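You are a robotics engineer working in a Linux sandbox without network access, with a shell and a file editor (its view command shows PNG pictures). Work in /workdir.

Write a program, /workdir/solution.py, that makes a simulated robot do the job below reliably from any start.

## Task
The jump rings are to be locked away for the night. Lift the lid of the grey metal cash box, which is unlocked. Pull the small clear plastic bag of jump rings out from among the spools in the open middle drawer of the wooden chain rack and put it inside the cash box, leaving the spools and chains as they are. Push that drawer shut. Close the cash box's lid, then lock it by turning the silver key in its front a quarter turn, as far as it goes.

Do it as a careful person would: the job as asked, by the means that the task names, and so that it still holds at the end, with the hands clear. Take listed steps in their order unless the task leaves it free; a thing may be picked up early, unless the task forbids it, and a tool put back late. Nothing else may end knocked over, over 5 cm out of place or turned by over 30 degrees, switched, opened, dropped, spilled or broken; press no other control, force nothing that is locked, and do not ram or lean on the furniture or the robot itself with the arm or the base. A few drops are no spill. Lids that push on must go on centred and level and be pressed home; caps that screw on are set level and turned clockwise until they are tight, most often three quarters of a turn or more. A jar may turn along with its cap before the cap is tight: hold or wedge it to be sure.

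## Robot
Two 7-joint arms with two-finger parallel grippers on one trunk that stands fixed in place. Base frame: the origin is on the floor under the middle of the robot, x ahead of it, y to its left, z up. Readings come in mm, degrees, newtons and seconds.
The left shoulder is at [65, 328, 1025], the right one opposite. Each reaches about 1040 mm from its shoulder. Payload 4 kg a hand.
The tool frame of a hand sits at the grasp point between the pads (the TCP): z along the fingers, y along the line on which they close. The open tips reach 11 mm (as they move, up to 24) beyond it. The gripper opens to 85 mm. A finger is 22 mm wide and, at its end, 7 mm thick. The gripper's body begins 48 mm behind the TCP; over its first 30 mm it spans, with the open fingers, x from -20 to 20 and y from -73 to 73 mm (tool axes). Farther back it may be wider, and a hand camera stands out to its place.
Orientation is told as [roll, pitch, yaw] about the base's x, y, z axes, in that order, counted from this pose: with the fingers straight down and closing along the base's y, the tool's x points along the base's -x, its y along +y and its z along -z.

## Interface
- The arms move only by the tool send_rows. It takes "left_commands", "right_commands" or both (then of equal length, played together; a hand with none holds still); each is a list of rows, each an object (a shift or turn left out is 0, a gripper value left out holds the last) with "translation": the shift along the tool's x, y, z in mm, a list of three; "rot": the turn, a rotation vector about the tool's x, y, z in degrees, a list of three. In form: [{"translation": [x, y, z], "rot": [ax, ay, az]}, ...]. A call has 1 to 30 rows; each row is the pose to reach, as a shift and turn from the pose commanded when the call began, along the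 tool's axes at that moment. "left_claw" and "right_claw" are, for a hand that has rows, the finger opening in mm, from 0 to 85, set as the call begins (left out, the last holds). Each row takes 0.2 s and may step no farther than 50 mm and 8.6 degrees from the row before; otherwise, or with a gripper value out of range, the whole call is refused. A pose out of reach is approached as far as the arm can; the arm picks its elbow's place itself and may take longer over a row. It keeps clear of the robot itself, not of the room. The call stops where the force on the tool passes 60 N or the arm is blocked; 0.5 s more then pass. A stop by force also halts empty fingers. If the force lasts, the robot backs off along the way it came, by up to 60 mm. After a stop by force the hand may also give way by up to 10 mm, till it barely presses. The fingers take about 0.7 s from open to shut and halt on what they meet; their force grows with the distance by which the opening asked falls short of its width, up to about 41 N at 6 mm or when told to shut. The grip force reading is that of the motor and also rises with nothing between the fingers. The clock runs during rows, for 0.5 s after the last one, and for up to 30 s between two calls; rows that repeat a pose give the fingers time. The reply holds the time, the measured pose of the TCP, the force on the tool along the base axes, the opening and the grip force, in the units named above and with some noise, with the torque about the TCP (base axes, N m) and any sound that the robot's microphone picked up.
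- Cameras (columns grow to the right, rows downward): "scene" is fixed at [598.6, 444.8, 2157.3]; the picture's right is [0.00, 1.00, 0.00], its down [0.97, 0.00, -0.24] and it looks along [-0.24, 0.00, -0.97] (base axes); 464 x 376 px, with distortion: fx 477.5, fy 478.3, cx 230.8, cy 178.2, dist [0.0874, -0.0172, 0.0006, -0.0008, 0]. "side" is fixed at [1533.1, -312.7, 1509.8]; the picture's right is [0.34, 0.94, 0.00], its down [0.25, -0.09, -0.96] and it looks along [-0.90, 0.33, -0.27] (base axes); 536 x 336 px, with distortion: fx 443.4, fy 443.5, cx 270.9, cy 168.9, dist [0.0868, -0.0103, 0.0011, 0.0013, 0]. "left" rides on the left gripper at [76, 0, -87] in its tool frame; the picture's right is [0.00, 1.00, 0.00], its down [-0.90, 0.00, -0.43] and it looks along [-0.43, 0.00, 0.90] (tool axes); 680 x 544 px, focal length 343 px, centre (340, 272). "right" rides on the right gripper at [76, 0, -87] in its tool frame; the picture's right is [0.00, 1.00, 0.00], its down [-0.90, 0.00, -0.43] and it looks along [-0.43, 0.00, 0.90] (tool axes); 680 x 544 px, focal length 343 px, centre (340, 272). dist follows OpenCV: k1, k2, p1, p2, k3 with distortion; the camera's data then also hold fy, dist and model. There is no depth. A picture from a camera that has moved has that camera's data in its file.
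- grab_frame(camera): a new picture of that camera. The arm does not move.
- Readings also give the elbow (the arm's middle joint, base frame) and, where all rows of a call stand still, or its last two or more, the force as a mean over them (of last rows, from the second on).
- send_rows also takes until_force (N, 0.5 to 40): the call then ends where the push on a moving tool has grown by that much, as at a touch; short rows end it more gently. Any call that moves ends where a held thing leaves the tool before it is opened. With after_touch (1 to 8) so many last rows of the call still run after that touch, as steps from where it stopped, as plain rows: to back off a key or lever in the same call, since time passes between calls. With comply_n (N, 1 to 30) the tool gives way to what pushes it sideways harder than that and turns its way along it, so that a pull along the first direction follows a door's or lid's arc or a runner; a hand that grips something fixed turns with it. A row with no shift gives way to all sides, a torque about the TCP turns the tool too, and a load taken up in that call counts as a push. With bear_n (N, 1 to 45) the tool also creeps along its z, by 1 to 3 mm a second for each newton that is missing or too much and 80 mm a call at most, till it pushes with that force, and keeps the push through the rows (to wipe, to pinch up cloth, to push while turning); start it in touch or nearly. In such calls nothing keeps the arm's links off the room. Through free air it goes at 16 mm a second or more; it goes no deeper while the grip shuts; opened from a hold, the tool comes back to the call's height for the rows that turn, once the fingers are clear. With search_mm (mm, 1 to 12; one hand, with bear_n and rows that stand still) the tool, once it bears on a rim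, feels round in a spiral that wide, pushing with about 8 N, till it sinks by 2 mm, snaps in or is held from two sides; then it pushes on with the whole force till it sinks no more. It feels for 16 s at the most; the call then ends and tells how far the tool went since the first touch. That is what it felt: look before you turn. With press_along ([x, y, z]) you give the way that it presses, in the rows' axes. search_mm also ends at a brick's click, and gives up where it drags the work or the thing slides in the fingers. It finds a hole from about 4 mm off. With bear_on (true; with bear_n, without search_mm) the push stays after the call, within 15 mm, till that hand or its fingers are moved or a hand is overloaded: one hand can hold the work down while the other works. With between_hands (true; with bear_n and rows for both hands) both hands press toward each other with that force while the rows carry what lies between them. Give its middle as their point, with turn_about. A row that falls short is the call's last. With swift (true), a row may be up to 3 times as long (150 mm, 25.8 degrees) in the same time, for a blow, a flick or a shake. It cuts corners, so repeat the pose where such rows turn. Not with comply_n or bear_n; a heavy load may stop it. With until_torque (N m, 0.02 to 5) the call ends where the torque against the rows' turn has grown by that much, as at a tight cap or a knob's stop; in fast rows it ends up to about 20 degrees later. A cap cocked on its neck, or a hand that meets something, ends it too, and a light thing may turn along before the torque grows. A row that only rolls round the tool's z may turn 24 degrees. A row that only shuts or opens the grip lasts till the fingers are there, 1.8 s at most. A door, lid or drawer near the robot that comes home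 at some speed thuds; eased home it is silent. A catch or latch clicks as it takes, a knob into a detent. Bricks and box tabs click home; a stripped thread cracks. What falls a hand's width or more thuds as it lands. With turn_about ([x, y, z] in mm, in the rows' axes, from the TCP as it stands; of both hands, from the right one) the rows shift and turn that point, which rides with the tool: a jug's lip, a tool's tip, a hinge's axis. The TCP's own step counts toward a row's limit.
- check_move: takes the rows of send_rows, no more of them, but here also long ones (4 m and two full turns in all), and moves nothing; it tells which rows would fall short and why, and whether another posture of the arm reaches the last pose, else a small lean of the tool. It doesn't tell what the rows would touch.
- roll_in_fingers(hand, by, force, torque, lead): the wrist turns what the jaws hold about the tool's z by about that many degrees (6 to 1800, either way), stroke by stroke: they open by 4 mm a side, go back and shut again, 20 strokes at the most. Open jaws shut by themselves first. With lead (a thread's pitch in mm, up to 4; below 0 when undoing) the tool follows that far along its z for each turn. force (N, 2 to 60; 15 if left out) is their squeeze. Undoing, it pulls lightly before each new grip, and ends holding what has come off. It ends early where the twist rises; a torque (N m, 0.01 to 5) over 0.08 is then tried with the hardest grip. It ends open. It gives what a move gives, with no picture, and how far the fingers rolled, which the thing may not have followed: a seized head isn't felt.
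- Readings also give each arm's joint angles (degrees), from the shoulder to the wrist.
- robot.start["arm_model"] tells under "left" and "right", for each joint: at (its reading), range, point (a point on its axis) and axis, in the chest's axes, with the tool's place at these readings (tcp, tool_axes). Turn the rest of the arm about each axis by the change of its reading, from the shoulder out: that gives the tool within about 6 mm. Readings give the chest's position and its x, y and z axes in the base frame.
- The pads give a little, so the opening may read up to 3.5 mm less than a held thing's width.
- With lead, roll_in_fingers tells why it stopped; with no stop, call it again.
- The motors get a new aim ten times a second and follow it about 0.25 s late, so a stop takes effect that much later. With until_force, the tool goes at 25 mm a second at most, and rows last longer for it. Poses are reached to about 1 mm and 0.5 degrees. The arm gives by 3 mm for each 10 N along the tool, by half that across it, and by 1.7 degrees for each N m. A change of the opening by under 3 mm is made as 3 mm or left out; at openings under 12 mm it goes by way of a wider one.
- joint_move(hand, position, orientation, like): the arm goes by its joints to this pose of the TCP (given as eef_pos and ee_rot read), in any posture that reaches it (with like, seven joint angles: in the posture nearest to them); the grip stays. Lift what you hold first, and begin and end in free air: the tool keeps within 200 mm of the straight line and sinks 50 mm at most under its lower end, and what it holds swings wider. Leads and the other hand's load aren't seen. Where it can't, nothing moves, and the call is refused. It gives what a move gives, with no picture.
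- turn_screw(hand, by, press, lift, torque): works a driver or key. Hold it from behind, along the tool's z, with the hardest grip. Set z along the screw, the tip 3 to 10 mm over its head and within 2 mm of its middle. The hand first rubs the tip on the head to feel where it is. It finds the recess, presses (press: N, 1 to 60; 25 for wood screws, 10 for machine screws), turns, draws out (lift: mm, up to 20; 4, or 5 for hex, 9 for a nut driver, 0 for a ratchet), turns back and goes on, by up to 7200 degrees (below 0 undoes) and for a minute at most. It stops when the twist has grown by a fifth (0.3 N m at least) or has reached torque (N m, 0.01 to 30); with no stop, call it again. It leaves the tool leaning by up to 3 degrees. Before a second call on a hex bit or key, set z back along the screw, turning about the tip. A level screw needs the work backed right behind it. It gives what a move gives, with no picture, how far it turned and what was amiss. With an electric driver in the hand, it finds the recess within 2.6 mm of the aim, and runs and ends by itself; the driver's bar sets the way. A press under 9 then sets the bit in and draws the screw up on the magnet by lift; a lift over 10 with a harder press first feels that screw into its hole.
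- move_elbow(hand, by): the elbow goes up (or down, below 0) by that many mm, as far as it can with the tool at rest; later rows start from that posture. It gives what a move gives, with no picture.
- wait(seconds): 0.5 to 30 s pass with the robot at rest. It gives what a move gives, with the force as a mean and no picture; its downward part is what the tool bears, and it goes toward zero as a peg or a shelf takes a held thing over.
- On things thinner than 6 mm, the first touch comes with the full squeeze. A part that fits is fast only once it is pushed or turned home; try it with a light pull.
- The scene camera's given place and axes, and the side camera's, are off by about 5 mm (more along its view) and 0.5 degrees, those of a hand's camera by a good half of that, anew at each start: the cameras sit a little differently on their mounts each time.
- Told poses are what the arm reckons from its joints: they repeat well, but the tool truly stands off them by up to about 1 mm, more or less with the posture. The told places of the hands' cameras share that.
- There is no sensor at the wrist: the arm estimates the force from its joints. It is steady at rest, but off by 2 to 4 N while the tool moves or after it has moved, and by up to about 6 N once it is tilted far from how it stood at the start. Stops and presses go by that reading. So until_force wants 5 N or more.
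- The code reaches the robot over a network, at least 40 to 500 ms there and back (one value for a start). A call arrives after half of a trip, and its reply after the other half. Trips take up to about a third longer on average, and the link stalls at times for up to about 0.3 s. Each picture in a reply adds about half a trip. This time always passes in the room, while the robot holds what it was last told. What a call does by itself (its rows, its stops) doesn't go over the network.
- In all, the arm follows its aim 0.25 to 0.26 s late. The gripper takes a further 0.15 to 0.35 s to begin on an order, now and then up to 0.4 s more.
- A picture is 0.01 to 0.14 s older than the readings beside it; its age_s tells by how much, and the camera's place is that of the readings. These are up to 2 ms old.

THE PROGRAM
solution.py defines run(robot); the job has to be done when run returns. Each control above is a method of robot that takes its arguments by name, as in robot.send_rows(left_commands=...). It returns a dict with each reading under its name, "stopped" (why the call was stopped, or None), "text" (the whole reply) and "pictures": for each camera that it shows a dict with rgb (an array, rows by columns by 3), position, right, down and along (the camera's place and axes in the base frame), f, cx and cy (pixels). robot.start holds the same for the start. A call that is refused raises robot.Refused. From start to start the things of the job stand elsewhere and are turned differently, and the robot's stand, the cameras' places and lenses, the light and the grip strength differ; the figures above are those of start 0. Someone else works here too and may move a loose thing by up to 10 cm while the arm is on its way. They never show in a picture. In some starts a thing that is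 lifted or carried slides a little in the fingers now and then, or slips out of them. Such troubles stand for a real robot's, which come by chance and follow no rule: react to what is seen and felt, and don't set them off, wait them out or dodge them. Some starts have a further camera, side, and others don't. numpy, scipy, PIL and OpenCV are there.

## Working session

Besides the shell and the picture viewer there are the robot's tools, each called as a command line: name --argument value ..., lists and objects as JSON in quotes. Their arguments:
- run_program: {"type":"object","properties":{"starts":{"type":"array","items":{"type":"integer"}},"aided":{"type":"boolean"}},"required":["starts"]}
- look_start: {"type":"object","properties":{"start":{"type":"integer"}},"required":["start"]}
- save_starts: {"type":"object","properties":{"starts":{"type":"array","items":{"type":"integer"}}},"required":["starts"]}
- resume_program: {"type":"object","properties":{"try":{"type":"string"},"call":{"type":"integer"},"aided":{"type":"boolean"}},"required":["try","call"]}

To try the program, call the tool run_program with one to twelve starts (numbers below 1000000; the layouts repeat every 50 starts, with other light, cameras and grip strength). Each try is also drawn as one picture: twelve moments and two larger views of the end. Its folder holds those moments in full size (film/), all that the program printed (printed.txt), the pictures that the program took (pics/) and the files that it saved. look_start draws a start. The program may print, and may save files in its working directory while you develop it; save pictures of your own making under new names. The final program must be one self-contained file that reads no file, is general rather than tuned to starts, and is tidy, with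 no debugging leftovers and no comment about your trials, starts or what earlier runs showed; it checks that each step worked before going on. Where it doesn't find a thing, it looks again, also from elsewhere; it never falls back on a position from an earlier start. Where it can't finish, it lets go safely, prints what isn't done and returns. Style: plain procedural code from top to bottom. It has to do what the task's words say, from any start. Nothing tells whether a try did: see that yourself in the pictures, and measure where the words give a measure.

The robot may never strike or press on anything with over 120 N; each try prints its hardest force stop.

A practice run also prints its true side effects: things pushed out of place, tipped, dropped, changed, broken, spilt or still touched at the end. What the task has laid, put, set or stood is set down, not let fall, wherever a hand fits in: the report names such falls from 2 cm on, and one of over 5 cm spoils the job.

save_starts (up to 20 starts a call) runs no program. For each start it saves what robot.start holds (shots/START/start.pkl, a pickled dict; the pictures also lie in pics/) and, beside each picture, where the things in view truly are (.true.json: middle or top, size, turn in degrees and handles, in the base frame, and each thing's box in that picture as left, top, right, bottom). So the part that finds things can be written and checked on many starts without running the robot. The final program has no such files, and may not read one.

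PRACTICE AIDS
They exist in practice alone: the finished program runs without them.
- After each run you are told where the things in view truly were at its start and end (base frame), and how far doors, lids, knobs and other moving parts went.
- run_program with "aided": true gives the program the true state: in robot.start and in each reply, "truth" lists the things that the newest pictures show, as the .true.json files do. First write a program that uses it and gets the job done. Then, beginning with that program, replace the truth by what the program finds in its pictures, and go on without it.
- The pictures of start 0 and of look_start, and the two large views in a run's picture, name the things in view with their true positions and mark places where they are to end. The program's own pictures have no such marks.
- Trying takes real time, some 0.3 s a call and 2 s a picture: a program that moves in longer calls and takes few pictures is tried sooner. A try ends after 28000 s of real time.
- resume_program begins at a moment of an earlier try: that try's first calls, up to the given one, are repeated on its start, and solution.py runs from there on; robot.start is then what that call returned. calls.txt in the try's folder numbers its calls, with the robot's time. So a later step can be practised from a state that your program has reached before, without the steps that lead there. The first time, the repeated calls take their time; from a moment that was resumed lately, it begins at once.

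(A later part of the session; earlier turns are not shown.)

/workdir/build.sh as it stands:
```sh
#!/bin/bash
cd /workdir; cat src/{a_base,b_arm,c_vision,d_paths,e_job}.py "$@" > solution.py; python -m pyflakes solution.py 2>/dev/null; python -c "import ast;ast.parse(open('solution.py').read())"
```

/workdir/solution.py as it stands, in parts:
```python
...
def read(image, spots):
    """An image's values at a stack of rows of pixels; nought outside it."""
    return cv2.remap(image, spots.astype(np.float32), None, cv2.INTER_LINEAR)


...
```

```bash
cd /workdir && cat > build.py <<'EOF'
import sys,ast,builtins,symtable
files=['src/%s.py'%f for f in ('a_base','b_arm','c_vision','d_paths','e_job')]+sys.argv[1:]
s='\n\n\n'.join(open(f).read().strip('\n') for f in files)+'\n'
open('solution.py','w').write(s)
top=symtable.symtable(s,'s','exec'); known={x.get_name() for x in top.get_symbols() if x.is_assigned() or x.is_imported() or x.is_namespace()}|set(dir(builtins))
def walk(t):
    for x in t.get_symbols():
        if x.is_global() and x.is_referenced() and x.get_name() not in known: print('undefined',x.get_name(),t.get_name())
        if t.get_type()=='function' and x.is_local() and not x.is_referenced() and x.get_name() not in('_',) and not t.get_children() and len(files)==5: print('unused',x.get_name(),t.get_name())
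    for c in t.get_children(): walk(c)
walk(top)
EOF
printf '#!/bin/bash\ncd /workdir; python build.py "$@"\n' > build.sh; ./build.sh; sed -n '270,280p;530,545p' solution.py; rm -rf src_039; cp -r src src_039; md5sum solution.py
```

```text
unused origin placed
unused axes placed
unused shoulder arm_balls
unused elbow arm_balls
unused wrist arm_balls
unused .0 genexpr
unused p move
unused R move
unused .0 genexpr
unused normals lines
unused faces cuboid
unused .0 genexpr
unused score search
unused .0 genexpr
unused .0 genexpr
unused spots score
unused level score
unused middle scan_path
unused heading scan_path
unused tilt scan_path
unused last_tilt lift_path
unused tcp nip_path
unused side push_path
unused R push_path
unused edge along
unused gap along
unused .0 genexpr
        raise GiveUp('an arm was stopped on its way')
    world['busy'] = hand
    if not travel(hand, posture) and 'held' not in world:
        raise GiveUp('an arm was stopped on its way')
    return hand, option


# ---------------------------------------------------------------- matching outlines in pictures

def as_view(reading, camera, masked=True):
    """A picture without distortion, its camera, and its edges as doubled-angle fields at several blurs."""
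    points, rgb, clear = from_above(view, world['box'], (6, -119, 4), (165, 119))
    rim = (points + (view['eye'] - points) * 50 / (view['eye'][2] - points[..., 2:]) - origin) @ axes
    clear &= (rim[..., 0] > 9) & (np.abs(rim[..., 1]) < 117)
    light = cv2.GaussianBlur(np.log(rgb[..., 0].astype(np.float32) + 10), (0, 0), 1.5)
    pale = cv2.morphologyEx(light * clear, cv2.MORPH_TOPHAT, np.ones((55, 55))) > 0.18
    pale = cv2.morphologyEx(pale.astype(np.uint8), cv2.MORPH_OPEN, np.ones((13, 13)))
    return cv2.connectedComponentsWithStats(pale)[2][1:, cv2.CC_STAT_AREA].max(initial=0)


# ---------------------------------------------------------------- paths of the hand

def view_path(place, target, distance, heading, tilt, steeper=14):
    """A pose from which the hand's camera has a thing's point in the clear part of its picture."""
    R = aim(heading, tilt)
    camera = np.array(target) - distance * aim(heading, tilt - steeper)[:, 2]
    return placed(place, [(camera - R @ (76, 0, -87), R)])
7fd9e19c06292e6beadfb46a2744d236  solution.py
```

run_program --starts '[700,712,736,739,741,746,708,727]'

```text
start 700: the program ran to its end; ended at 336 s after 106 calls; force stops 0; side effects: none; picture: runs/039_start700/film.png
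truly, at the start (base frame, mm): cash box lid middle [494.0, 413.0, 1016.0], turned to -0.0 degrees (shut 0.0, open 105.0); small bag of jump rings middle [149.0, 714.0, 1111.0], turned 76.0 degrees; middle chain drawer middle [150.0, 658.0, 1106.0], slid to 125.0 (shut 0.0, open 125.0); cash box key middle [438.0, 342.0, 969.0], turned to 90.0 degrees (shut 0.0, open 90.0); cash box middle [494.0, 414.0, 966.0], turned -35.0 degrees; garnet bead chain spool middle [259.0, 583.0, 1102.0], turned -45.0 degrees; pink bead chain spool middle [271.0, 620.0, 1102.0], turned -45.0 degrees; tagged empty spool middle [245.0, 643.0, 1102.0], turned -45.0 degrees; red enamel chain spool middle [208.0, 635.0, 1109.0], turned -45.0 degrees; empty spool middle [220.0, 668.0, 1102.0], turned -45.0 degrees; rose gold heart chain spool middle [371.0, 695.0, 1226.0], turned -45.0 degrees; rose gold cable chain spool middle [308.0, 680.0, 976.0], turned -45.0 degrees; chunky paperclip chain middle [278.0, 698.0, 1248.0]; silver disc chain spool middle [256.0, 687.0, 976.0], turned -45.0 degrees; gold paperclip chain spool middle [194.0, 695.0, 1102.0], turned -45.0 degrees; green enamel chain spool middle [159.0, 683.0, 1102.0], turned -45.0 degrees
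truly, at the end (base frame, mm): cash box lid middle [486.0, 398.0, 1016.0], turned to -0.0 degrees (shut 0.0, open 105.0); small bag of jump rings middle [528.0, 394.0, 943.0], turned 49.0 degrees; middle chain drawer middle [238.0, 746.0, 1106.0], slid to 0.0 (shut 0.0, open 125.0); cash box key middle [424.0, 333.0, 974.0], turned to -0.0 degrees (shut 0.0, open 90.0); chunky paperclip chain middle [278.0, 698.0, 1248.0]
truly, parts that move: cash box lid turns from 0 (shut) to 105 (open) degrees: -0 at the start, -0 to 105 on the way, -0 at the end; middle chain drawer slides from 0 (shut) to 125 (open) mm: 125 at the start, -0 to 125 on the way, 0 at the end; cash box key turns from 0 (shut) to 90 (open) degrees: 90 at the start, -0 to 90 on the way, -0 at the end; top chain drawer slides from 0 (shut) to 125 (open) mm: 0 at the start, 0 to 0 on the way, 0 at the end

start 712: the program ran to its end; ended at 292 s after 100 calls; force stops 0; side effects: none; picture: runs/039_start712/film.png
truly, at the start (base frame, mm): cash box lid middle [664.0, -269.0, 1016.0], turned to -0.0 degrees (shut 0.0, open 105.0); small bag of jump rings middle [962.0, 98.0, 1111.0], turned -14.0 degrees; middle chain drawer middle [905.0, 98.0, 1106.0], slid to 125.0 (shut 0.0, open 125.0); cash box key middle [597.0, -209.0, 969.0], turned to 90.0 degrees (shut 0.0, open 90.0); welding stylus middle [490.0, -554.0, 948.0], turned -135.0 degrees; spare gold rope chain spool middle [580.0, -552.0, 962.0], turned -135.0 degrees; cash box middle [665.0, -268.0, 966.0], turned -128.0 degrees; copper earth plate middle [388.0, -657.0, 946.0], turned -135.0 degrees; gold bangle middle [276.0, -728.0, 943.0], turned -135.0 degrees
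truly, at the end (base frame, mm): cash box lid middle [668.0, -262.0, 1016.0], turned to -0.0 degrees (shut 0.0, open 105.0); small bag of jump rings middle [645.0, -300.0, 943.0], turned -63.0 degrees; middle chain drawer middle [993.0, 9.0, 1106.0], slid to 0.0 (shut 0.0, open 125.0); cash box key middle [601.0, -203.0, 974.0], turned to -0.0 degrees (shut 0.0, open 90.0)
truly, parts that move: cash box lid turns from 0 (shut) to 105 (open) degrees: -0 at the start, -0 to 105 on the way, -0 at the end; middle chain drawer slides from 0 (shut) to 125 (open) mm: 125 at the start, -0 to 125 on the way, 0 at the end; cash box key turns from 0 (shut) to 90 (open) degrees: 90 at the start, -0 to 90 on the way, -0 at the end; top chain drawer slides from 0 (shut) to 125 (open) mm: 0 at the start, 0 to 0 on the way, 0 at the end

start 736: the program ran to its end; ended at 295 s after 102 calls; force stops 0; side effects: none; picture: runs/039_start736/film.png
truly, at the start (base frame, mm): cash box lid middle [679.0, -284.0, 1016.0], turned to -0.0 degrees (shut 0.0, open 105.0); small bag of jump rings middle [962.0, 98.0, 1111.0], turned -14.0 degrees; middle chain drawer middle [905.0, 98.0, 1106.0], slid to 125.0 (shut 0.0, open 125.0); cash box key middle [631.0, -208.0, 969.0], turned to 90.0 degrees (shut 0.0, open 90.0); welding stylus middle [490.0, -554.0, 948.0], turned -135.0 degrees; spare gold rope chain spool middle [580.0, -552.0, 962.0], turned -135.0 degrees; cash box middle [680.0, -284.0, 966.0], turned -145.0 degrees; copper earth plate middle [388.0, -657.0, 946.0], turned -135.0 degrees; gold bangle middle [276.0, -728.0, 943.0], turned -135.0 degrees
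truly, at the end (base frame, mm): cash box lid middle [679.0, -282.0, 1016.0], turned to -0.0 degrees (shut 0.0, open 105.0); small bag of jump rings middle [725.0, -264.0, 943.0], turned -33.0 degrees; middle chain drawer middle [993.0, 9.0, 1106.0], slid to 0.0 (shut 0.0, open 125.0); cash box key middle [629.0, -207.0, 974.0], turned to -0.0 degrees (shut 0.0, open 90.0)
truly, parts that move: cash box lid turns from 0 (shut) to 105 (open) degrees: -0 at the start, -0 to 105 on the way, -0 at the end; middle chain drawer slides from 0 (shut) to 125 (open) mm: 125 at the start, -0 to 125 on the way, 0 at the end; cash box key turns from 0 (shut) to 90 (open) degrees: 90 at the start, -0 to 90 on the way, -0 at the end; top chain drawer slides from 0 (shut) to 125 (open) mm: 0 at the start, 0 to 0 on the way, 0 at the end; welder power key slides from 0 (shut) to 2 (open) mm: -0 at the start, -0 to -0 on the way, -0 at the end; bottom chain drawer slides from 0 (shut) to 125 (open) mm: 0 at the start, 0 to 0 on the way, 0 at the end

start 739: the program ran to its end; ended at 313 s after 103 calls; force stops 0; side effects: none; picture: runs/039_start739/film.png
truly, at the start (base frame, mm): cash box lid middle [563.0, -371.0, 1016.0], turned to -0.0 degrees (shut 0.0, open 105.0); small bag of jump rings middle [891.0, 28.0, 1111.0], turned -14.0 degrees; middle chain drawer middle [834.0, 27.0, 1106.0], slid to 125.0 (shut 0.0, open 125.0); cash box key middle [514.0, -296.0, 969.0], turned to 90.0 degrees (shut 0.0, open 90.0); cash box middle [565.0, -371.0, 966.0], turned -143.0 degrees; welding stylus middle [419.0, -624.0, 948.0], turned -135.0 degrees; spare gold rope chain spool middle [509.0, -622.0, 962.0], turned -135.0 degrees; garnet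 bead chain middle [690.0, -59.0, 1124.0]; copper earth plate middle [317.0, -728.0, 946.0], turned -135.0 degrees; turquoise bead chain middle [705.0, -44.0, 1125.0]
truly, at the end (base frame, mm): cash box lid middle [560.0, -367.0, 1016.0], turned to -0.0 degrees (shut 0.0, open 105.0); small bag of jump rings middle [537.0, -405.0, 943.0], turned -65.0 degrees; middle chain drawer middle [923.0, -62.0, 1106.0], slid to 0.0 (shut 0.0, open 125.0); cash box key middle [509.0, -292.0, 974.0], turned to -0.0 degrees (shut 0.0, open 90.0)
truly, parts that move: cash box lid turns from 0 (shut) to 105 (open) degrees: -0 at the start, -0 to 105 on the way, -0 at the end; middle chain drawer slides from 0 (shut) to 125 (open) mm: 125 at the start, -0 to 125 on the way, 0 at the end; cash box key turns from 0 (shut) to 90 (open) degrees: 90 at the start, -0 to 90 on the way, -0 at the end; welder power key slides from 0 (shut) to 2 (open) mm: -0 at the start, -0 to -0 on the way, -0 at the end

start 741: the program ran to its end; ended at 296 s after 100 calls; force stops 0; side effects: none; picture: runs/039_start741/film.png
truly, at the start (base frame, mm): cash box lid middle [658.0, -298.0, 1016.0], turned to -0.0 degrees (shut 0.0, open 105.0); small bag of jump rings middle [962.0, 98.0, 1111.0], turned -14.0 degrees; middle chain drawer middle [905.0, 98.0, 1106.0], slid to 125.0 (shut 0.0, open 125.0); cash box key middle [609.0, -223.0, 969.0], turned to 90.0 degrees (shut 0.0, open 90.0); welding stylus middle [490.0, -554.0, 948.0], turned -135.0 degrees; cash box middle [660.0, -298.0, 966.0], turned -143.0 degrees; spare gold rope chain spool middle [580.0, -552.0, 962.0], turned -135.0 degrees; copper earth plate middle [388.0, -657.0, 946.0], turned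 -135.0 degrees; gold bangle middle [276.0, -728.0, 943.0], turned -135.0 degrees
truly, at the end (base frame, mm): cash box lid middle [662.0, -293.0, 1016.0], turned to -0.0 degrees (shut 0.0, open 105.0); small bag of jump rings middle [702.0, -274.0, 943.0], turned -32.0 degrees; middle chain drawer middle [993.0, 9.0, 1106.0], slid to 0.0 (shut 0.0, open 125.0); cash box key middle [613.0, -217.0, 974.0], turned to -0.0 degrees (shut 0.0, open 90.0)
truly, parts that move: cash box lid turns from 0 (shut) to 105 (open) degrees: -0 at the start, -0 to 105 on the way, -0 at the end; middle chain drawer slides from 0 (shut) to 125 (open) mm: 125 at the start, -0 to 125 on the way, 0 at the end; cash box key turns from 0 (shut) to 90 (open) degrees: 90 at the start, -0 to 90 on the way, -0 at the end; welder power key slides from 0 (shut) to 2 (open) mm: -0 at the start, -0 to -0 on the way, -0 at the end

start 746: the program ran to its end; ended at 305 s after 104 calls; force stops 0; side effects: none; picture: runs/039_start746/film.png
truly, at the start (base frame, mm): cash box lid middle [487.0, 424.0, 1016.0], turned to -0.0 degrees (shut 0.0, open 105.0); small bag of jump rings middle [78.0, 714.0, 1111.0], turned 76.0 degrees; middle chain drawer middle [79.0, 658.0, 1106.0], slid to 125.0 (shut 0.0, open 125.0); cash box key middle [427.0, 357.0, 969.0], turned to 90.0 degrees (shut 0.0, open 90.0); cash box middle [486.0, 426.0, 966.0], turned -39.0 degrees; garnet bead chain spool middle [188.0, 583.0, 1102.0], turned -45.0 degrees; pink bead chain spool middle [200.0, 620.0, 1102.0], turned -45.0 degrees; tagged empty spool middle [174.0, 643.0, 1102.0], turned -45.0 degrees; rose gold heart chain spool middle [300.0, 695.0, 1226.0], turned -45.0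 degrees; red enamel chain spool middle [137.0, 635.0, 1109.0], turned -45.0 degrees; spare gold rope chain spool middle [728.0, 332.0, 962.0], turned -45.0 degrees; empty spool middle [150.0, 668.0, 1102.0], turned -45.0 degrees; welding stylus middle [730.0, 243.0, 948.0], turned -45.0 degrees; silver disc chain spool middle [186.0, 687.0, 976.0], turned -45.0 degrees; gold paperclip chain spool middle [124.0, 695.0, 1102.0], turned -45.0 degrees
truly, at the end (base frame, mm): cash box lid middle [480.0, 420.0, 1016.0], turned to -0.0 degrees (shut 0.0, open 105.0); small bag of jump rings middle [469.0, 467.0, 943.0], turned 49.0 degrees; middle chain drawer middle [168.0, 746.0, 1106.0], slid to 0.0 (shut 0.0, open 125.0); cash box key middle [419.0, 354.0, 974.0], turned to -0.0 degrees (shut 0.0, open 90.0); rose gold heart chain spool middle [300.0, 695.0, 1226.0], turned -45.0 degrees
truly, parts that move: cash box lid turns from 0 (shut) to 105 (open) degrees: -0 at the start, -0 to 105 on the way, -0 at the end; middle chain drawer slides from 0 (shut) to 125 (open) mm: 125 at the start, -0 to 125 on the way, 0 at the end; cash box key turns from 0 (shut) to 90 (open) degrees: 90 at the start, -0 to 90 on the way, -0 at the end; welder power key slides from 0 (shut) to 2 (open) mm: -0 at the start, -0 to -0 on the way, -0 at the end; top chain drawer slides from 0 (shut) to 125 (open) mm: 0 at the start, 0 to 0 on the way, 0 at the end; bottom chain drawer slides from 0 (shut) to 125 (open) mm: 0 at the start, 0 to 0 on the way, 0 at the end

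start 708: the program ran to its end; ended at 277 s after 101 calls; force stops 0; side effects: none; picture: runs/039_start708/film.png
truly, at the start (base frame, mm): cash box lid middle [823.0, -163.0, 1016.0], turned to -0.0 degrees (shut 0.0, open 105.0); small bag of jump rings middle [760.0, 300.0, 1111.0], turned 31.0 degrees; middle chain drawer middle [721.0, 259.0, 1106.0], slid to 125.0 (shut 0.0, open 125.0); cash box key middle [733.0, -160.0, 969.0], turned to 90.0 degrees (shut 0.0, open 90.0); gold rolo chain spool middle [745.0, 307.0, 1102.0], turned -90.0 degrees; gold cable chain spool middle [746.0, 341.0, 1102.0], turned -90.0 degrees; green enamel chain spool middle [746.0, 271.0, 1102.0], turned -90.0 degrees; gold bar chain spool middle [744.0, 410.0, 1102.0], turned -90.0 degrees; gold ring chain spool middle [750.0, 373.0, 1102.0], turned -90.0 degrees; red enamel chain spool middle [746.0, 202.0, 1109.0], turned -90.0 degrees; gold wheat chain spool middle [778.0, 325.0, 1102.0], turned -90.0 degrees; short empty spool middle [777.0, 357.0, 1093.0], turned -90.0 degrees; fine gold chain spool middle [775.0, 391.0, 1104.0], turned -90.0 degrees; gold figaro chain spool middle [776.0, 290.0, 1102.0], turned -90.0 degrees; gold curb chain spool middle [774.0, 421.0, 1104.0], turned -90.0 degrees; gold paperclip chain spool middle [779.0, 254.0, 1102.0], turned -90.0 degrees
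truly, at the end (base frame, mm): cash box lid middle [819.0, -165.0, 1016.0], turned to -0.0 degrees (shut 0.0, open 105.0); small bag of jump rings middle [845.0, -239.0, 943.0], turned 1.0 degrees; cash box top [826.0, -164.0, 943.0], turned -91.0 degrees; middle chain drawer middle [846.0, 259.0, 1106.0], slid to 0.0 (shut 0.0, open 125.0); cash box key middle [729.0, -162.0, 974.0], turned to 0.0 degrees (shut 0.0, open 90.0)
truly, parts that move: cash box lid turns from 0 (shut) to 105 (open) degrees: -0 at the start, -0 to 105 on the way, -0 at the end; middle chain drawer slides from 0 (shut) to 125 (open) mm: 125 at the start, -0 to 125 on the way, 0 at the end; cash box key turns from 0 (shut) to 90 (open) degrees: 90 at the start, -0 to 90 on the way, 0 at the end; top chain drawer slides from 0 (shut) to 125 (open) mm: 0 at the start, 0 to 0 on the way, 0 at the end

start 727: the program ran to its end; ended at 250 s after 98 calls; force stops 0; side effects: none; picture: runs/039_start727/film.png
truly, at the start (base frame, mm): cash box lid middle [564.0, -22.0, 1016.0], turned to -0.0 degrees (shut 0.0, open 105.0); small bag of jump rings middle [510.0, 450.0, 1111.0], turned 31.0 degrees; middle chain drawer middle [471.0, 409.0, 1106.0], slid to 125.0 (shut 0.0, open 125.0); cash box key middle [474.0, -18.0, 969.0], turned to 90.0 degrees (shut 0.0, open 90.0); blue enamel chain middle [429.0, 325.0, 1124.0]; red enamel chain middle [430.0, 345.0, 1125.0]; green bead chain middle [429.0, 305.0, 1123.0]; rainbow enamel chain middle [430.0, 365.0, 1127.0]; pink bead chain middle [429.0, 286.0, 1124.0]; gold paperclip chain middle [430.0, 385.0, 1127.0]; turquoise bead chain middle [430.0, 267.0, 1125.0]; green enamel chain middle [430.0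, 404.0, 1126.0]; right looped gold chain middle [432.0, 344.0, 1064.0]; gold rolo chain middle [429.0, 443.0, 1124.0]; red enamel chain spool middle [496.0, 352.0, 1109.0], turned -90.0 degrees; garnet bead chain spool middle [495.0, 279.0, 1102.0], turned -90.0 degrees
truly, at the end (base frame, mm): cash box lid middle [562.0, -26.0, 1016.0], turned to -0.0 degrees (shut 0.0, open 105.0); small bag of jump rings middle [591.0, -58.0, 943.0], turned 1.0 degrees; middle chain drawer middle [596.0, 409.0, 1106.0], slid to 0.0 (shut 0.0, open 125.0); cash box key middle [472.0, -24.0, 974.0], turned to -0.0 degrees (shut 0.0, open 90.0); chunky paperclip chain middle [590.0, 347.0, 1248.0]; long oval chain middle [589.0, 369.0, 1245.0]; gold disc chain middle [590.0, 388.0, 1248.0]; gold heart chain middle [589.0, 406.0, 1244.0]; double paperclip chain middle [589.0, 447.0, 1246.0]; double gold cable chain middle [587.0, 466.0, 1232.0]
truly, parts that move: cash box lid turns from 0 (shut) to 105 (open) degrees: -0 at the start, -0 to 105 on the way, -0 at the end; middle chain drawer slides from 0 (shut) to 125 (open) mm: 125 at the start, -0 to 125 on the way, 0 at the end; cash box key turns from 0 (shut) to 90 (open) degrees: 90 at the start, -0 to 90 on the way, -0 at the end; top chain drawer slides from 0 (shut) to 125 (open) mm: 0 at the start, 0 to 0 on the way, 0 at the end; bottom chain drawer slides from 0 (shut) to 125 (open) mm: 0 at the start, 0 to 0 on the way, 0 at the end
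```

View /workdir/runs/039_start700/film.png

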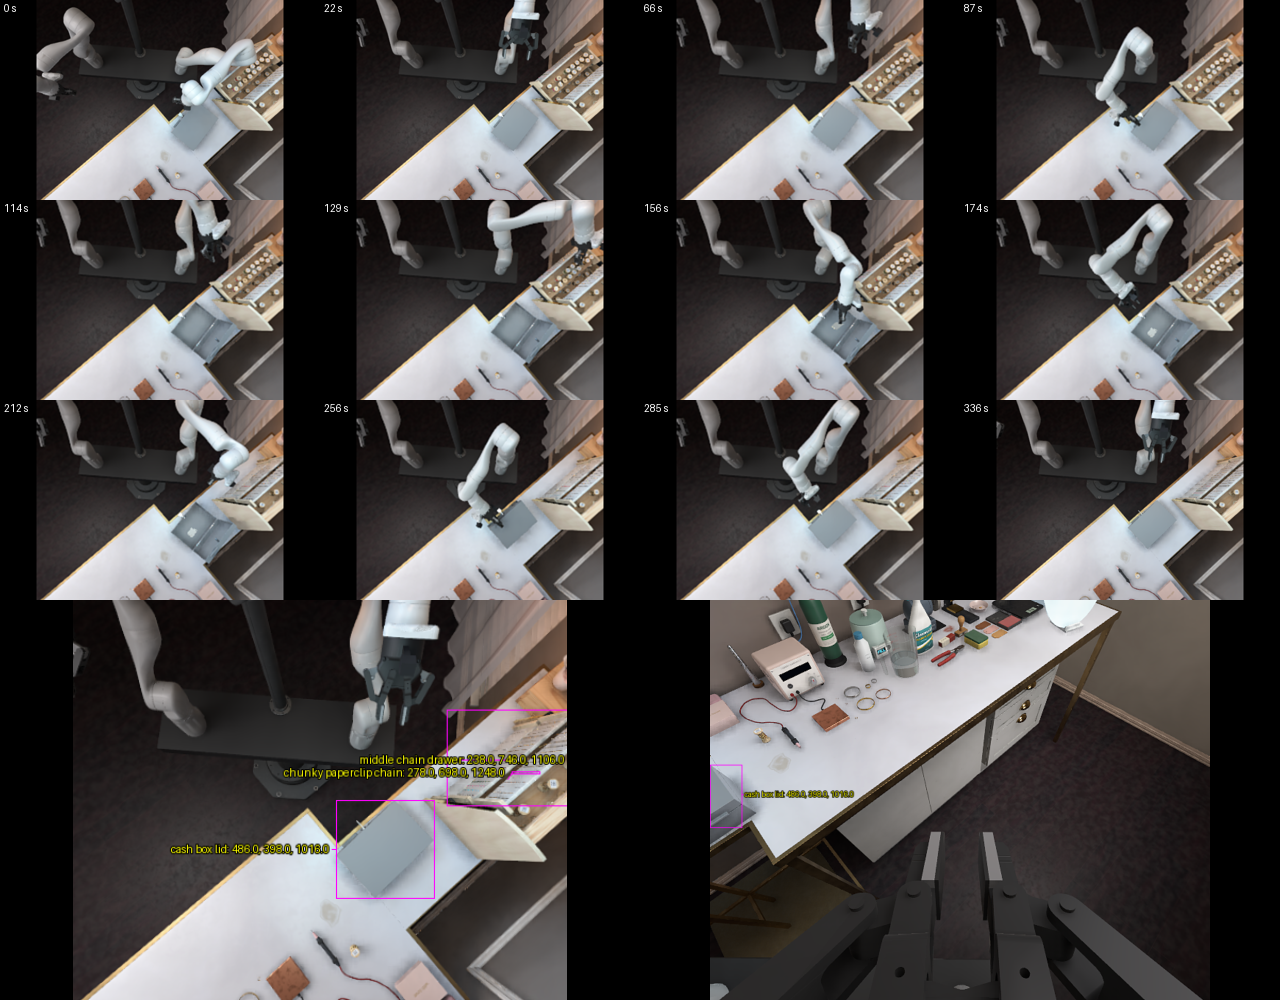

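run_program --starts '[701,702,703,704,705,706,707,709]'

```text
start 701: the program ran to its end; ended at 294 s after 102 calls; force stops 0; side effects: none; picture: runs/040_start701/film.png
truly, at the start (base frame, mm): cash box lid middle [590.0, -75.0, 1016.0], turned to -0.0 degrees (shut 0.0, open 105.0); small bag of jump rings middle [560.0, 400.0, 1111.0], turned 31.0 degrees; middle chain drawer middle [521.0, 359.0, 1106.0], slid to 125.0 (shut 0.0, open 125.0); cash box key middle [501.0, -81.0, 969.0], turned to 90.0 degrees (shut 0.0, open 90.0); gold paperclip chain middle [480.0, 335.0, 1127.0]; green enamel chain middle [480.0, 354.0, 1126.0]; rainbow enamel chain middle [480.0, 315.0, 1127.0]; gold figaro chain middle [480.0, 373.0, 1125.0]; red enamel chain middle [480.0, 295.0, 1125.0]; gold rolo chain middle [479.0, 393.0, 1124.0]; blue enamel chain middle [479.0, 275.0, 1124.0]; green bead chain middle [479.0, 255.0, 1123.0]; gold wheat chain middle [480.0, 415.0, 1127.0]; right looped gold chain middle [482.0, 294.0, 1064.0]; left looped gold chain middle [482.0, 418.0, 1062.0]; gold ring chain middle [480.0, 454.0, 1125.0]
truly, at the end (base frame, mm): cash box lid middle [583.0, -74.0, 1016.0], turned to -0.0 degrees (shut 0.0, open 105.0); small bag of jump rings middle [610.0, -106.0, 943.0], turned 5.0 degrees; middle chain drawer middle [646.0, 359.0, 1106.0], slid to 0.0 (shut 0.0, open 125.0); cash box key middle [493.0, -78.0, 974.0], turned to -0.0 degrees (shut 0.0, open 90.0)
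truly, parts that move: cash box lid turns from 0 (shut) to 105 (open) degrees: -0 at the start, -0 to 105 on the way, -0 at the end; middle chain drawer slides from 0 (shut) to 125 (open) mm: 125 at the start, -0 to 125 on the way, 0 at the end; cash box key turns from 0 (shut) to 90 (open) degrees: 90 at the start, -0 to 90 on the way, -0 at the end; top chain drawer slides from 0 (shut) to 125 (open) mm: 0 at the start, 0 to 0 on the way, 0 at the end

start 702: the program ran to its end; ended at 286 s after 99 calls; force stops 0; side effects: none; picture: runs/040_start702/film.png
truly, at the start (base frame, mm): cash box lid middle [593.0, -98.0, 1016.0], turned to -0.0 degrees (shut 0.0, open 105.0); small bag of jump rings middle [560.0, 400.0, 1111.0], turned 31.0 degrees; middle chain drawer middle [521.0, 359.0, 1106.0], slid to 125.0 (shut 0.0, open 125.0); cash box key middle [503.0, -102.0, 969.0], turned to 90.0 degrees (shut 0.0, open 90.0); gold paperclip chain middle [480.0, 335.0, 1127.0]; green enamel chain middle [480.0, 354.0, 1126.0]; rainbow enamel chain middle [480.0, 315.0, 1127.0]; gold figaro chain middle [480.0, 373.0, 1125.0]; red enamel chain middle [480.0, 295.0, 1125.0]; gold rolo chain middle [479.0, 393.0, 1124.0]; blue enamel chain middle [479.0, 275.0, 1124.0]; green bead chain middle [479.0, 255.0, 1123.0]; gold wheat chain middle [480.0, 415.0, 1127.0]; right looped gold chain middle [482.0, 294.0, 1064.0]; left looped gold chain middle [482.0, 418.0, 1062.0]; turquoise bead chain middle [480.0, 217.0, 1125.0]
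truly, at the end (base frame, mm): cash box lid middle [588.0, -97.0, 1016.0], turned to -0.0 degrees (shut 0.0, open 105.0); small bag of jump rings middle [616.0, -130.0, 943.0], turned 8.0 degrees; middle chain drawer middle [646.0, 359.0, 1106.0], slid to 0.0 (shut 0.0, open 125.0); cash box key middle [498.0, -103.0, 974.0], turned to -0.0 degrees (shut 0.0, open 90.0)
truly, parts that move: cash box lid turns from 0 (shut) to 105 (open) degrees: -0 at the start, -0 to 105 on the way, -0 at the end; middle chain drawer slides from 0 (shut) to 125 (open) mm: 125 at the start, -0 to 125 on the way, 0 at the end; cash box key turns from 0 (shut) to 90 (open) degrees: 90 at the start, -0 to 90 on the way, -0 at the end; top chain drawer slides from 0 (shut) to 125 (open) mm: 0 at the start, 0 to 0 on the way, 0 at the end

start 703: the program ran to its end; ended at 279 s after 100 calls; force stops 0; side effects: none; picture: runs/040_start703/film.png
truly, at the start (base frame, mm): cash box lid middle [637.0, -191.0, 1016.0], turned to -0.0 degrees (shut 0.0, open 105.0); small bag of jump rings middle [560.0, 350.0, 1111.0], turned 31.0 degrees; middle chain drawer middle [521.0, 309.0, 1106.0], slid to 125.0 (shut 0.0, open 125.0); cash box key middle [548.0, -207.0, 969.0], turned to 90.0 degrees (shut 0.0, open 90.0); gold rolo chain middle [479.0, 343.0, 1124.0]; gold figaro chain middle [480.0, 323.0, 1125.0]; gold wheat chain middle [480.0, 365.0, 1127.0]; green enamel chain middle [480.0, 304.0, 1126.0]; gold cable chain middle [480.0, 383.0, 1126.0]; gold paperclip chain middle [480.0, 285.0, 1127.0]; gold ring chain middle [480.0, 404.0, 1125.0]; rainbow enamel chain middle [480.0, 265.0, 1127.0]; left looped gold chain middle [482.0, 368.0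, 1062.0]; gold bar chain middle [479.0, 423.0, 1124.0]; red enamel chain middle [480.0, 245.0, 1125.0]; right looped gold chain middle [482.0, 244.0, 1064.0]
truly, at the end (base frame, mm): cash box lid middle [630.0, -188.0, 1016.0], turned to -0.0 degrees (shut 0.0, open 105.0); small bag of jump rings middle [664.0, -252.0, 943.0], turned 3.0 degrees; cash box top [637.0, -186.0, 943.0], turned -79.0 degrees; middle chain drawer middle [646.0, 309.0, 1106.0], slid to 0.0 (shut 0.0, open 125.0); cash box key middle [541.0, -204.0, 974.0], turned to -0.0 degrees (shut 0.0, open 90.0)
truly, parts that move: cash box lid turns from 0 (shut) to 105 (open) degrees: -0 at the start, -0 to 105 on the way, -0 at the end; middle chain drawer slides from 0 (shut) to 125 (open) mm: 125 at the start, -0 to 125 on the way, 0 at the end; cash box key turns from 0 (shut) to 90 (open) degrees: 90 at the start, -0 to 90 on the way, -0 at the end; welder power key slides from 0 (shut) to 2 (open) mm: -0 at the start, -0 to -0 on the way, -0 at the end; top chain drawer slides from 0 (shut) to 125 (open) mm: 0 at the start, 0 to 0 on the way, 0 at the end

start 704: the program ran to its end; ended at 251 s after 99 calls; force stops 0; side effects: none; picture: runs/040_start704/film.png
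truly, at the start (base frame, mm): cash box lid middle [649.0, -88.0, 1016.0], turned to -0.0 degrees (shut 0.0, open 105.0); small bag of jump rings middle [610.0, 350.0, 1111.0], turned 31.0 degrees; middle chain drawer middle [571.0, 309.0, 1106.0], slid to 125.0 (shut 0.0, open 125.0); cash box key middle [559.0, -98.0, 969.0], turned to 90.0 degrees (shut 0.0, open 90.0); gold ring chain middle [530.0, 404.0, 1125.0]; rainbow enamel chain middle [530.0, 265.0, 1127.0]; left looped gold chain middle [532.0, 368.0, 1062.0]; gold bar chain middle [529.0, 423.0, 1124.0]; red enamel chain middle [530.0, 245.0, 1125.0]; right looped gold chain middle [532.0, 244.0, 1064.0]; pink bead chain middle [529.0, 186.0, 1124.0]; gold rolo chain spool middle [595.0, 357.0, 1102.0], turned -90.0 degrees; green enamel chain spool middle [596.0, 321.0, 1102.0], turned -90.0 degrees; gold cable chain spool middle [596.0, 391.0, 1102.0], turned -90.0 degrees; red enamel chain spool middle [596.0, 252.0, 1109.0], turned -90.0 degrees; gold ring chain spool middle [600.0, 423.0, 1102.0], turned -90.0 degrees
truly, at the end (base frame, mm): cash box lid middle [641.0, -85.0, 1016.0], turned to -0.0 degrees (shut 0.0, open 105.0); small bag of jump rings middle [672.0, -121.0, 943.0], turned 6.0 degrees; middle chain drawer middle [696.0, 309.0, 1106.0], slid to 0.0 (shut 0.0, open 125.0); cash box key middle [552.0, -92.0, 974.0], turned to -0.0 degrees (shut 0.0, open 90.0)
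truly, parts that move: cash box lid turns from 0 (shut) to 105 (open) degrees: -0 at the start, -0 to 105 on the way, -0 at the end; middle chain drawer slides from 0 (shut) to 125 (open) mm: 125 at the start, -0 to 125 on the way, 0 at the end; cash box key turns from 0 (shut) to 90 (open) degrees: 90 at the start, -0 to 90 on the way, -0 at the end; top chain drawer slides from 0 (shut) to 125 (open) mm: 0 at the start, 0 to 0 on the way, 0 at the end

start 705: the program ran to its end; ended at 256 s after 99 calls; force stops 0; side effects: none; picture: runs/040_start705/film.png
truly, at the start (base frame, mm): cash box lid middle [717.0, -237.0, 1016.0], turned to -0.0 degrees (shut 0.0, open 105.0); small bag of jump rings middle [660.0, 300.0, 1111.0], turned 31.0 degrees; middle chain drawer middle [621.0, 259.0, 1106.0], slid to 125.0 (shut 0.0, open 125.0); cash box key middle [627.0, -246.0, 969.0], turned to 90.0 degrees (shut 0.0, open 90.0); left looped gold chain middle [582.0, 318.0, 1062.0]; green bead chain middle [579.0, 155.0, 1123.0]; gold cable chain spool middle [646.0, 341.0, 1102.0], turned -90.0 degrees; gold rolo chain spool middle [645.0, 307.0, 1102.0], turned -90.0 degrees; gold ring chain spool middle [650.0, 373.0, 1102.0], turned -90.0 degrees; green enamel chain spool middle [646.0, 271.0, 1102.0], turned -90.0 degrees; gold bar chain spool middle [644.0, 410.0, 1102.0], turned -90.0 degrees; red enamel chain spool middle [646.0, 202.0, 1109.0], turned -90.0 degrees; gold wheat chain spool middle [678.0, 325.0, 1102.0], turned -90.0 degrees; short empty spool middle [677.0, 357.0, 1093.0], turned -90.0 degrees; fine gold chain spool middle [675.0, 391.0, 1104.0], turned -90.0 degrees; gold figaro chain spool middle [676.0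, 290.0, 1102.0], turned -90.0 degrees
truly, at the end (base frame, mm): cash box lid middle [710.0, -230.0, 1016.0], turned to -0.0 degrees (shut 0.0, open 105.0); small bag of jump rings middle [739.0, -258.0, 943.0], turned 11.0 degrees; cash box top [717.0, -228.0, 943.0], turned -84.0 degrees; middle chain drawer middle [746.0, 259.0, 1106.0], slid to 0.0 (shut 0.0, open 125.0); cash box key middle [620.0, -238.0, 974.0], turned to -0.0 degrees (shut 0.0, open 90.0)
truly, parts that move: cash box lid turns from 0 (shut) to 105 (open) degrees: -0 at the start, -0 to 105 on the way, -0 at the end; middle chain drawer slides from 0 (shut) to 125 (open) mm: 125 at the start, -0 to 125 on the way, 0 at the end; cash box key turns from 0 (shut) to 90 (open) degrees: 90 at the start, -0 to 90 on the way, -0 at the end; top chain drawer slides from 0 (shut) to 125 (open) mm: 0 at the start, 0 to 0 on the way, 0 at the end; welder power key slides from 0 (shut) to 2 (open) mm: -0 at the start, -0 to -0 on the way, -0 at the end

start 706: the program ran to its end; ended at 302 s after 101 calls; force stops 0; side effects: none; picture: runs/040_start706/film.png
truly, at the start (base frame, mm): cash box lid middle [652.0, -254.0, 1016.0], turned to -0.0 degrees (shut 0.0, open 105.0); small bag of jump rings middle [610.0, 350.0, 1111.0], turned 31.0 degrees; middle chain drawer middle [571.0, 309.0, 1106.0], slid to 125.0 (shut 0.0, open 125.0); cash box key middle [564.0, -236.0, 969.0], turned to 90.0 degrees (shut 0.0, open 90.0); rainbow enamel chain middle [530.0, 265.0, 1127.0]; left looped gold chain middle [532.0, 368.0, 1062.0]; right looped gold chain middle [532.0, 244.0, 1064.0]; green bead chain middle [529.0, 205.0, 1123.0]; pink bead chain middle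 [529.0, 186.0, 1124.0]; gold rolo chain spool middle [595.0, 357.0, 1102.0], turned -90.0 degrees; green enamel chain spool middle [596.0, 321.0, 1102.0], turned -90.0 degrees; gold cable chain spool middle [596.0, 391.0, 1102.0], turned -90.0 degrees; red enamel chain spool middle [596.0, 252.0, 1109.0], turned -90.0 degrees; gold ring chain spool middle [600.0, 423.0, 1102.0], turned -90.0 degrees; gold figaro chain spool middle [626.0, 340.0, 1102.0], turned -90.0 degrees; gold bar chain spool middle [594.0, 460.0, 1102.0], turned -90.0 degrees
truly, at the end (base frame, mm): cash box lid middle [649.0, -254.0, 1016.0], turned to -0.0 degrees (shut 0.0, open 105.0); small bag of jump rings middle [666.0, -331.0, 943.0], turned -4.0 degrees; cash box top [657.0, -254.0, 943.0], turned -99.0 degrees; middle chain drawer middle [696.0, 309.0, 1106.0], slid to 0.0 (shut 0.0, open 125.0); cash box key middle [561.0, -238.0, 974.0], turned to -0.0 degrees (shut 0.0, open 90.0)
truly, parts that move: cash box lid turns from 0 (shut) to 105 (open) degrees: -0 at the start, -0 to 105 on the way, -0 at the end; middle chain drawer slides from 0 (shut) to 125 (open) mm: 125 at the start, -0 to 125 on the way, 0 at the end; cash box key turns from 0 (shut) to 90 (open) degrees: 90 at the start, -0 to 90 on the way, -0 at the end; top chain drawer slides from 0 (shut) to 125 (open) mm: 0 at the start, 0 to 0 on the way, 0 at the end; welder power key slides from 0 (shut) to 2 (open) mm: -0 at the start, -0 to -0 on the way, -0 at the end; weld energy dial turns from 0 (shut) to 90 (open) degrees: 0 at the start, 0 to 0 on the way, 0 at the end

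start 707: the program ran to its end; ended at 265 s after 103 calls; force stops 0; side effects: none; picture: runs/040_start707/film.png
truly, at the start (base frame, mm): cash box lid middle [541.0, -1.0, 1016.0], turned to -0.0 degrees (shut 0.0, open 105.0); small bag of jump rings middle [510.0, 450.0, 1111.0], turned 31.0 degrees; middle chain drawer middle [471.0, 409.0, 1106.0], slid to 125.0 (shut 0.0, open 125.0); cash box key middle [451.0, -9.0, 969.0], turned to 90.0 degrees (shut 0.0, open 90.0); blue enamel chain middle [429.0, 325.0, 1124.0]; red enamel chain middle [430.0, 345.0, 1125.0]; green bead chain middle [429.0, 305.0, 1123.0]; rainbow enamel chain middle [430.0, 365.0, 1127.0]; pink bead chain middle [429.0, 286.0, 1124.0]; gold paperclip chain middle [430.0, 385.0, 1127.0]; green enamel chain middle [430.0, 404.0, 1126.0]; right looped gold chain middle [432.0, 344.0, 1064.0]; garnet bead chain middle [429.0, 246.0, 1124.0]; gold rolo chain middle [429.0, 443.0, 1124.0]; red enamel chain spool middle [496.0, 352.0, 1109.0], turned -90.0 degrees; garnet bead chain spool middle [495.0, 279.0, 1102.0], turned -90.0 degrees
truly, at the end (base frame, mm): cash box lid middle [535.0, 1.0, 1016.0], turned to -0.0 degrees (shut 0.0, open 105.0); small bag of jump rings middle [562.0, -30.0, 943.0], turned 9.0 degrees; middle chain drawer middle [596.0, 409.0, 1106.0], slid to 0.0 (shut 0.0, open 125.0); cash box key middle [445.0, -5.0, 974.0], turned to -0.0 degrees (shut 0.0, open 90.0); rose gold oval chain middle [590.0, 308.0, 1249.0]; chunky paperclip chain middle [590.0, 347.0, 1248.0]; long oval chain middle [589.0, 369.0, 1245.0]; rose gold heart chain middle [590.0, 268.0, 1251.0]; gold disc chain middle [590.0, 388.0, 1248.0]; large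 gold paperclip chain middle [590.0, 249.0, 1248.0]; gold heart chain middle [589.0, 406.0, 1244.0]; gold twist chain middle [589.0, 427.0, 1246.0]; double paperclip chain middle [589.0, 447.0, 1246.0]; double gold cable chain middle [587.0, 466.0, 1232.0]
truly, parts that move: cash box lid turns from 0 (shut) to 105 (open) degrees: -0 at the start, -0 to 105 on the way, -0 at the end; middle chain drawer slides from 0 (shut) to 125 (open) mm: 125 at the start, -0 to 125 on the way, 0 at the end; cash box key turns from 0 (shut) to 90 (open) degrees: 90 at the start, -0 to 90 on the way, -0 at the end; top chain drawer slides from 0 (shut) to 125 (open) mm: 0 at the start, 0 to 0 on the way, 0 at the end

start 709: the program ran to its end; ended at 296 s after 108 calls; force stops 0; side effects: small bag of jump rings was let fall 3 cm into its place; picture: runs/040_start709/film.png
truly, at the start (base frame, mm): cash box lid middle [631.0, -186.0, 1016.0], turned to -0.0 degrees (shut 0.0, open 105.0); small bag of jump rings middle [560.0, 300.0, 1111.0], turned 31.0 degrees; middle chain drawer middle [521.0, 259.0, 1106.0], slid to 125.0 (shut 0.0, open 125.0); cash box key middle [542.0, -175.0, 969.0], turned to 90.0 degrees (shut 0.0, open 90.0); gold cable chain middle [480.0, 333.0, 1126.0]; gold ring chain middle [480.0, 354.0, 1125.0]; gold wheat chain middle [480.0, 315.0, 1127.0]; gold bar chain middle [479.0, 373.0, 1124.0]; gold rolo chain middle [479.0, 293.0, 1124.0]; fine gold chain middle [479.0, 394.0, 1124.0]; gold figaro chain middle [480.0, 273.0, 1125.0]; left looped gold chain middle [482.0, 318.0, 1062.0]; double gold curb chain middle [480.0, 414.0, 1128.0]; green enamel chain middle [480.0, 254.0, 1126.0]; rainbow enamel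 chain middle [480.0, 215.0, 1127.0]; gold cable chain spool middle [546.0, 341.0, 1102.0], turned -90.0 degrees
truly, at the end (base frame, mm): cash box lid middle [624.0, -184.0, 1016.0], turned to -0.0 degrees (shut 0.0, open 105.0); small bag of jump rings middle [636.0, -261.0, 943.0], turned -20.0 degrees; middle chain drawer middle [646.0, 259.0, 1106.0], slid to 0.0 (shut 0.0, open 125.0); cash box key middle [535.0, -171.0, 974.0], turned to -0.0 degrees (shut 0.0, open 90.0)
truly, parts that move: cash box lid turns from 0 (shut) to 105 (open) degrees: -0 at the start, -0 to 105 on the way, -0 at the end; middle chain drawer slides from 0 (shut) to 125 (open) mm: 125 at the start, -0 to 125 on the way, 0 at the end; cash box key turns from 0 (shut) to 90 (open) degrees: 90 at the start, -0 to 90 on the way, -0 at the end; top chain drawer slides from 0 (shut) to 125 (open) mm: 0 at the start, 0 to 0 on the way, 0 at the end; welder power key slides from 0 (shut) to 2 (open) mm: -0 at the start, -0 to -0 on the way, -0 at the end; bottom chain drawer slides from 0 (shut) to 125 (open) mm: 0 at the start, 0 to 0 on the way, 0 at the end
```

```bash
cd /workdir && ls runs/040_start709 runs/040_start709/pics; cat runs/040_start709/printed.txt; sed -n '30,66p' runs/040_start709/calls.txt | tr '\n' ';'; ./build.sh src/x_log.py
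```

```text
runs/040_start709:
calls.txt
film
film.png
pics
printed.txt
solution.py

runs/040_start709/pics:
000_left.json
000_left.png
000_right.json
000_right.png
000_scene.json
000_scene.png
000_side.json
000_side.png
007_left.json
007_left.png
008_right.json
008_right.png
009_scene.json
009_scene.png
010_side.json
010_side.png
011_left.json
011_left.png
012_right.json
012_right.png
015_left.json
015_left.png
017_left.json
017_left.png
022_left.json
022_left.png
025_left.json
025_left.png
033_left.json
033_left.png
038_left.json
038_left.png
041_left.json
041_left.png
043_left.json
043_left.png
047_left.json
047_left.png
051_left.json
051_left.png
059_left.json
059_left.png
067_left.json
067_left.png
078_left.json
078_left.png
080_left.json
080_left.png
085_right.json
085_right.png
088_right.json
088_right.png
091_right.json
091_right.png
099_right.json
099_right.png
102_right.json
102_right.png
108_right.json
108_right.png
113_left.json
113_left.png
121_left.json
121_left.png
124_left.json
124_left.png
132_left.json
132_left.png
30 101.5 s grab_frame;31 102.8 s send_rows;32 103.1 s grab_frame;33 104.6 s send_rows;34 104.8 s grab_frame;35 108.3 s joint_move;36 110.5 s joint_move;37 110.8 s grab_frame;38 113.0 s send_rows;39 116.4 s send_rows;40 116.6 s grab_frame;41 119.1 s send_rows;42 120.6 s send_rows;43 123.4 s send_rows;44 124.9 s send_rows;45 133.1 s send_rows;46 133.3 s grab_frame;47 136.6 s send_rows;48 139.3 s send_rows;49 140.6 s send_rows;50 142.0 s send_rows;51 144.5 s send_rows;52 147.4 s joint_move;53 147.6 s grab_frame;54 154.3 s joint_move;55 157.8 s joint_move;56 159.2 s send_rows;57 164.7 s send_rows;58 167.3 s send_rows;59 169.2 s send_rows;60 173.5 s joint_move;61 173.8 s grab_frame;62 177.6 s joint_move;63 177.8 s grab_frame;64 185.8 s joint_move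;65 191.9 s joint_move;66 193.6 s send_rows;
```

run_program --starts '[709]' --aided true

```text
start 709: the program ran to its end; ended at 285 s after 102 calls; force stops 0; side effects: none; picture: runs/041_start709/film.png
truly, at the start (base frame, mm): cash box lid middle [631.0, -186.0, 1016.0], turned to -0.0 degrees (shut 0.0, open 105.0); small bag of jump rings middle [560.0, 300.0, 1111.0], turned 31.0 degrees; middle chain drawer middle [521.0, 259.0, 1106.0], slid to 125.0 (shut 0.0, open 125.0); cash box key middle [542.0, -175.0, 969.0], turned to 90.0 degrees (shut 0.0, open 90.0); gold cable chain middle [480.0, 333.0, 1126.0]; gold ring chain middle [480.0, 354.0, 1125.0]; gold wheat chain middle [480.0, 315.0, 1127.0]; gold bar chain middle [479.0, 373.0, 1124.0]; gold rolo chain middle [479.0, 293.0, 1124.0]; fine gold chain middle [479.0, 394.0, 1124.0]; gold figaro chain middle [480.0, 273.0, 1125.0]; left looped gold chain middle [482.0, 318.0, 1062.0]; double gold curb chain middle [480.0, 414.0, 1128.0]; green enamel chain middle [480.0, 254.0, 1126.0]; rainbow enamel chain middle [480.0, 215.0, 1127.0]; gold cable chain spool middle [546.0, 341.0, 1102.0], turned -90.0 degrees
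truly, at the end (base frame, mm): cash box lid middle [624.0, -184.0, 1016.0], turned to -0.0 degrees (shut 0.0, open 105.0); small bag of jump rings middle [640.0, -255.0, 943.0], turned -6.0 degrees; middle chain drawer middle [646.0, 259.0, 1106.0], slid to 0.0 (shut 0.0, open 125.0); cash box key middle [535.0, -171.0, 974.0], turned to -0.0 degrees (shut 0.0, open 90.0)
truly, parts that move: cash box lid turns from 0 (shut) to 105 (open) degrees: -0 at the start, -0 to 105 on the way, -0 at the end; middle chain drawer slides from 0 (shut) to 125 (open) mm: 125 at the start, -0 to 125 on the way, 0 at the end; cash box key turns from 0 (shut) to 90 (open) degrees: 90 at the start, -0 to 90 on the way, -0 at the end; top chain drawer slides from 0 (shut) to 125 (open) mm: 0 at the start, 0 to 0 on the way, 0 at the end; welder power key slides from 0 (shut) to 2 (open) mm: -0 at the start, -0 to -0 on the way, -0 at the end; bottom chain drawer slides from 0 (shut) to 125 (open) mm: 0 at the start, 0 to 0 on the way, 0 at the end
```

```bash
cd /workdir && sed -n '/PLAN stow_bag\/take_bag\/approach_bag/,/PLAN shut_drawer/p' runs/041_start709/log.txt | sed 's/ q \[[^]]*\]//; s/stow_bag\///' | cut -c1-170 | tail -24; sed -n '66,112p' runs/040_start709/calls.txt | awk '{printf "%s:%s ", $1, substr($4,1,1)}'; echo; sed -n '66,112p' runs/041_start709/calls.txt | awk '{printf "%s:%s ", $1, substr($4,1,1)}'; python - <<'EOF'
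import cv2,numpy as np
ims=[cv2.imread('/workdir/runs/040_start709/pics/%s.png'%n) for n in ('051_left','059_left','067_left')]
cv2.imwrite('/workdir/v/a.png',cv2.resize(np.hstack(ims),None,fx=.75,fy=.75))
EOF
```

```text
 37 s l t112 [ 525.6  281.6 1245.9] F [ 0.6  0.4 -0.6] w 21.5 
 38 s l t116 [ 543.1  292.3 1184.4] F [ 0.   0.3 -1. ] w 21.5 
   LOOK 16_left_stowbag-takebag-refinebag ([560.0, 300.0, 1111.0], 31.0, 3, [1080.0, 1143.0])
   FIT take_bag/refine_bag bag [ 560.3  302.7 1144.6   31.8] q 0.92 err [1.6 2.2 1.6 0.8]
 40 s l t118 [ 550.   295.9 1156. ] F [ 1.3  0.2 -1.2] w 21.5 
 41 s l t120 [ 549.9  295.8 1156.1] F [ 1.6  0.1 -0.8] w 1.2 
 42 s l t122 [ 549.9  296.5 1212.2] F [ 0.9  1.8 -1.1] w 1.2 
 43 s l t124 [ 528.4  282.8 1281.3] F [ 1.2  1.7 -0.8] w 0.8 
PLAN lay_bag left (0, 30, -42, 5, -35) [ 19.   9.  -1.  60.  23.  91. -48.]
 44 s l t132 [ 623.8 -192.  1139.8] F [-0.3  1.7 -2.3] w 0.8 
   LOOK 17_left_stowbag-laybag-refinebox ([630.0, -224.0, 1107.0], 9.0, 49, [1079.0, 1135.0])
   FIT lay_bag/refine_box box [ 548.6 -176.3  940.2   -3.8  106.3   63.5] q 0.67 err [ -1.7   3.6   0.2  -0.3   1.3 -26.5]
 46 s l t136 [ 648.2 -231.4 1016.1] F [ 1.   1.4 -0.2] w 0.8 
 47 s l t138 [ 648.4 -231.2 1001.4] F [ 0.2  1.6 -1.3] w 1.2 
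 48 s l t140 [ 648.3 -231.2 1001.4] F [ 0.2  1.3 -1.7] w 12.0 
 49 s l t141 [ 648.3 -231.2 1001.4] F [ 0.3  1.4 -1.7] w 26.0 
 50 s l t144 [ 630.2 -202.9 1148.1] F [ 2.2  1.2 -0.7] w 26.0 
PLAN inspect_box/stand_by left (0, 45) [ 70.  29.   1.  58.  41.  76. -70.]
 51 j l t147 [ 455.3 -170.4 1193.6] F [ 1.5  1.1 -0.9] w 26.0 
   LOOK 18_left_stowbag-inspectbox ([651.0, -256.0, 943.0], -2.0, 90, [943.0, 944.0])
   FIT inspect_box box [ 549.5 -177.9  939.8   -3.6   -1.    82.5] q 0.39 err [  -0.6    2.    -0.2   -0.  -106.    -7.5]
   FIT inspect_box box [ 549.7 -176.9  938.7   -3.5  106.8   71.1] q 0.57 err [ -0.5   3.1  -1.3   0.1   1.8 -18.9]
   FIT pale 2240
PLAN shut_drawer/stand_by left (-1, 0, 30) [56. -1. -0. 82. 25. 82. 34.]
66:s 67:g 68:j 69:g 70:j 71:s 72:g 73:s 74:s 75:s 76:s 77:s 78:s 79:g 80:s 81:g 82:s 83:s 84:j 85:j 86:g 87:j 88:j 89:s 90:g 91:s 92:s 93:s 94:s 95:s 96:s 97:g 98:j 99:s 100:g 101:s 102:s 103:s 104:s 105:s 106:s 107:g 108:j 
66:g 67:s 68:s 69:s 70:s 71:s 72:s 73:g 74:s 75:g 76:s 77:s 78:j 79:j 80:g 81:j 82:j 83:s 84:g 85:s 86:s 87:s 88:s 89:s 90:s 91:g 92:j 93:s 94:g 95:s 96:s 97:s 98:s 99:s 100:s 101:g 102:j 
```

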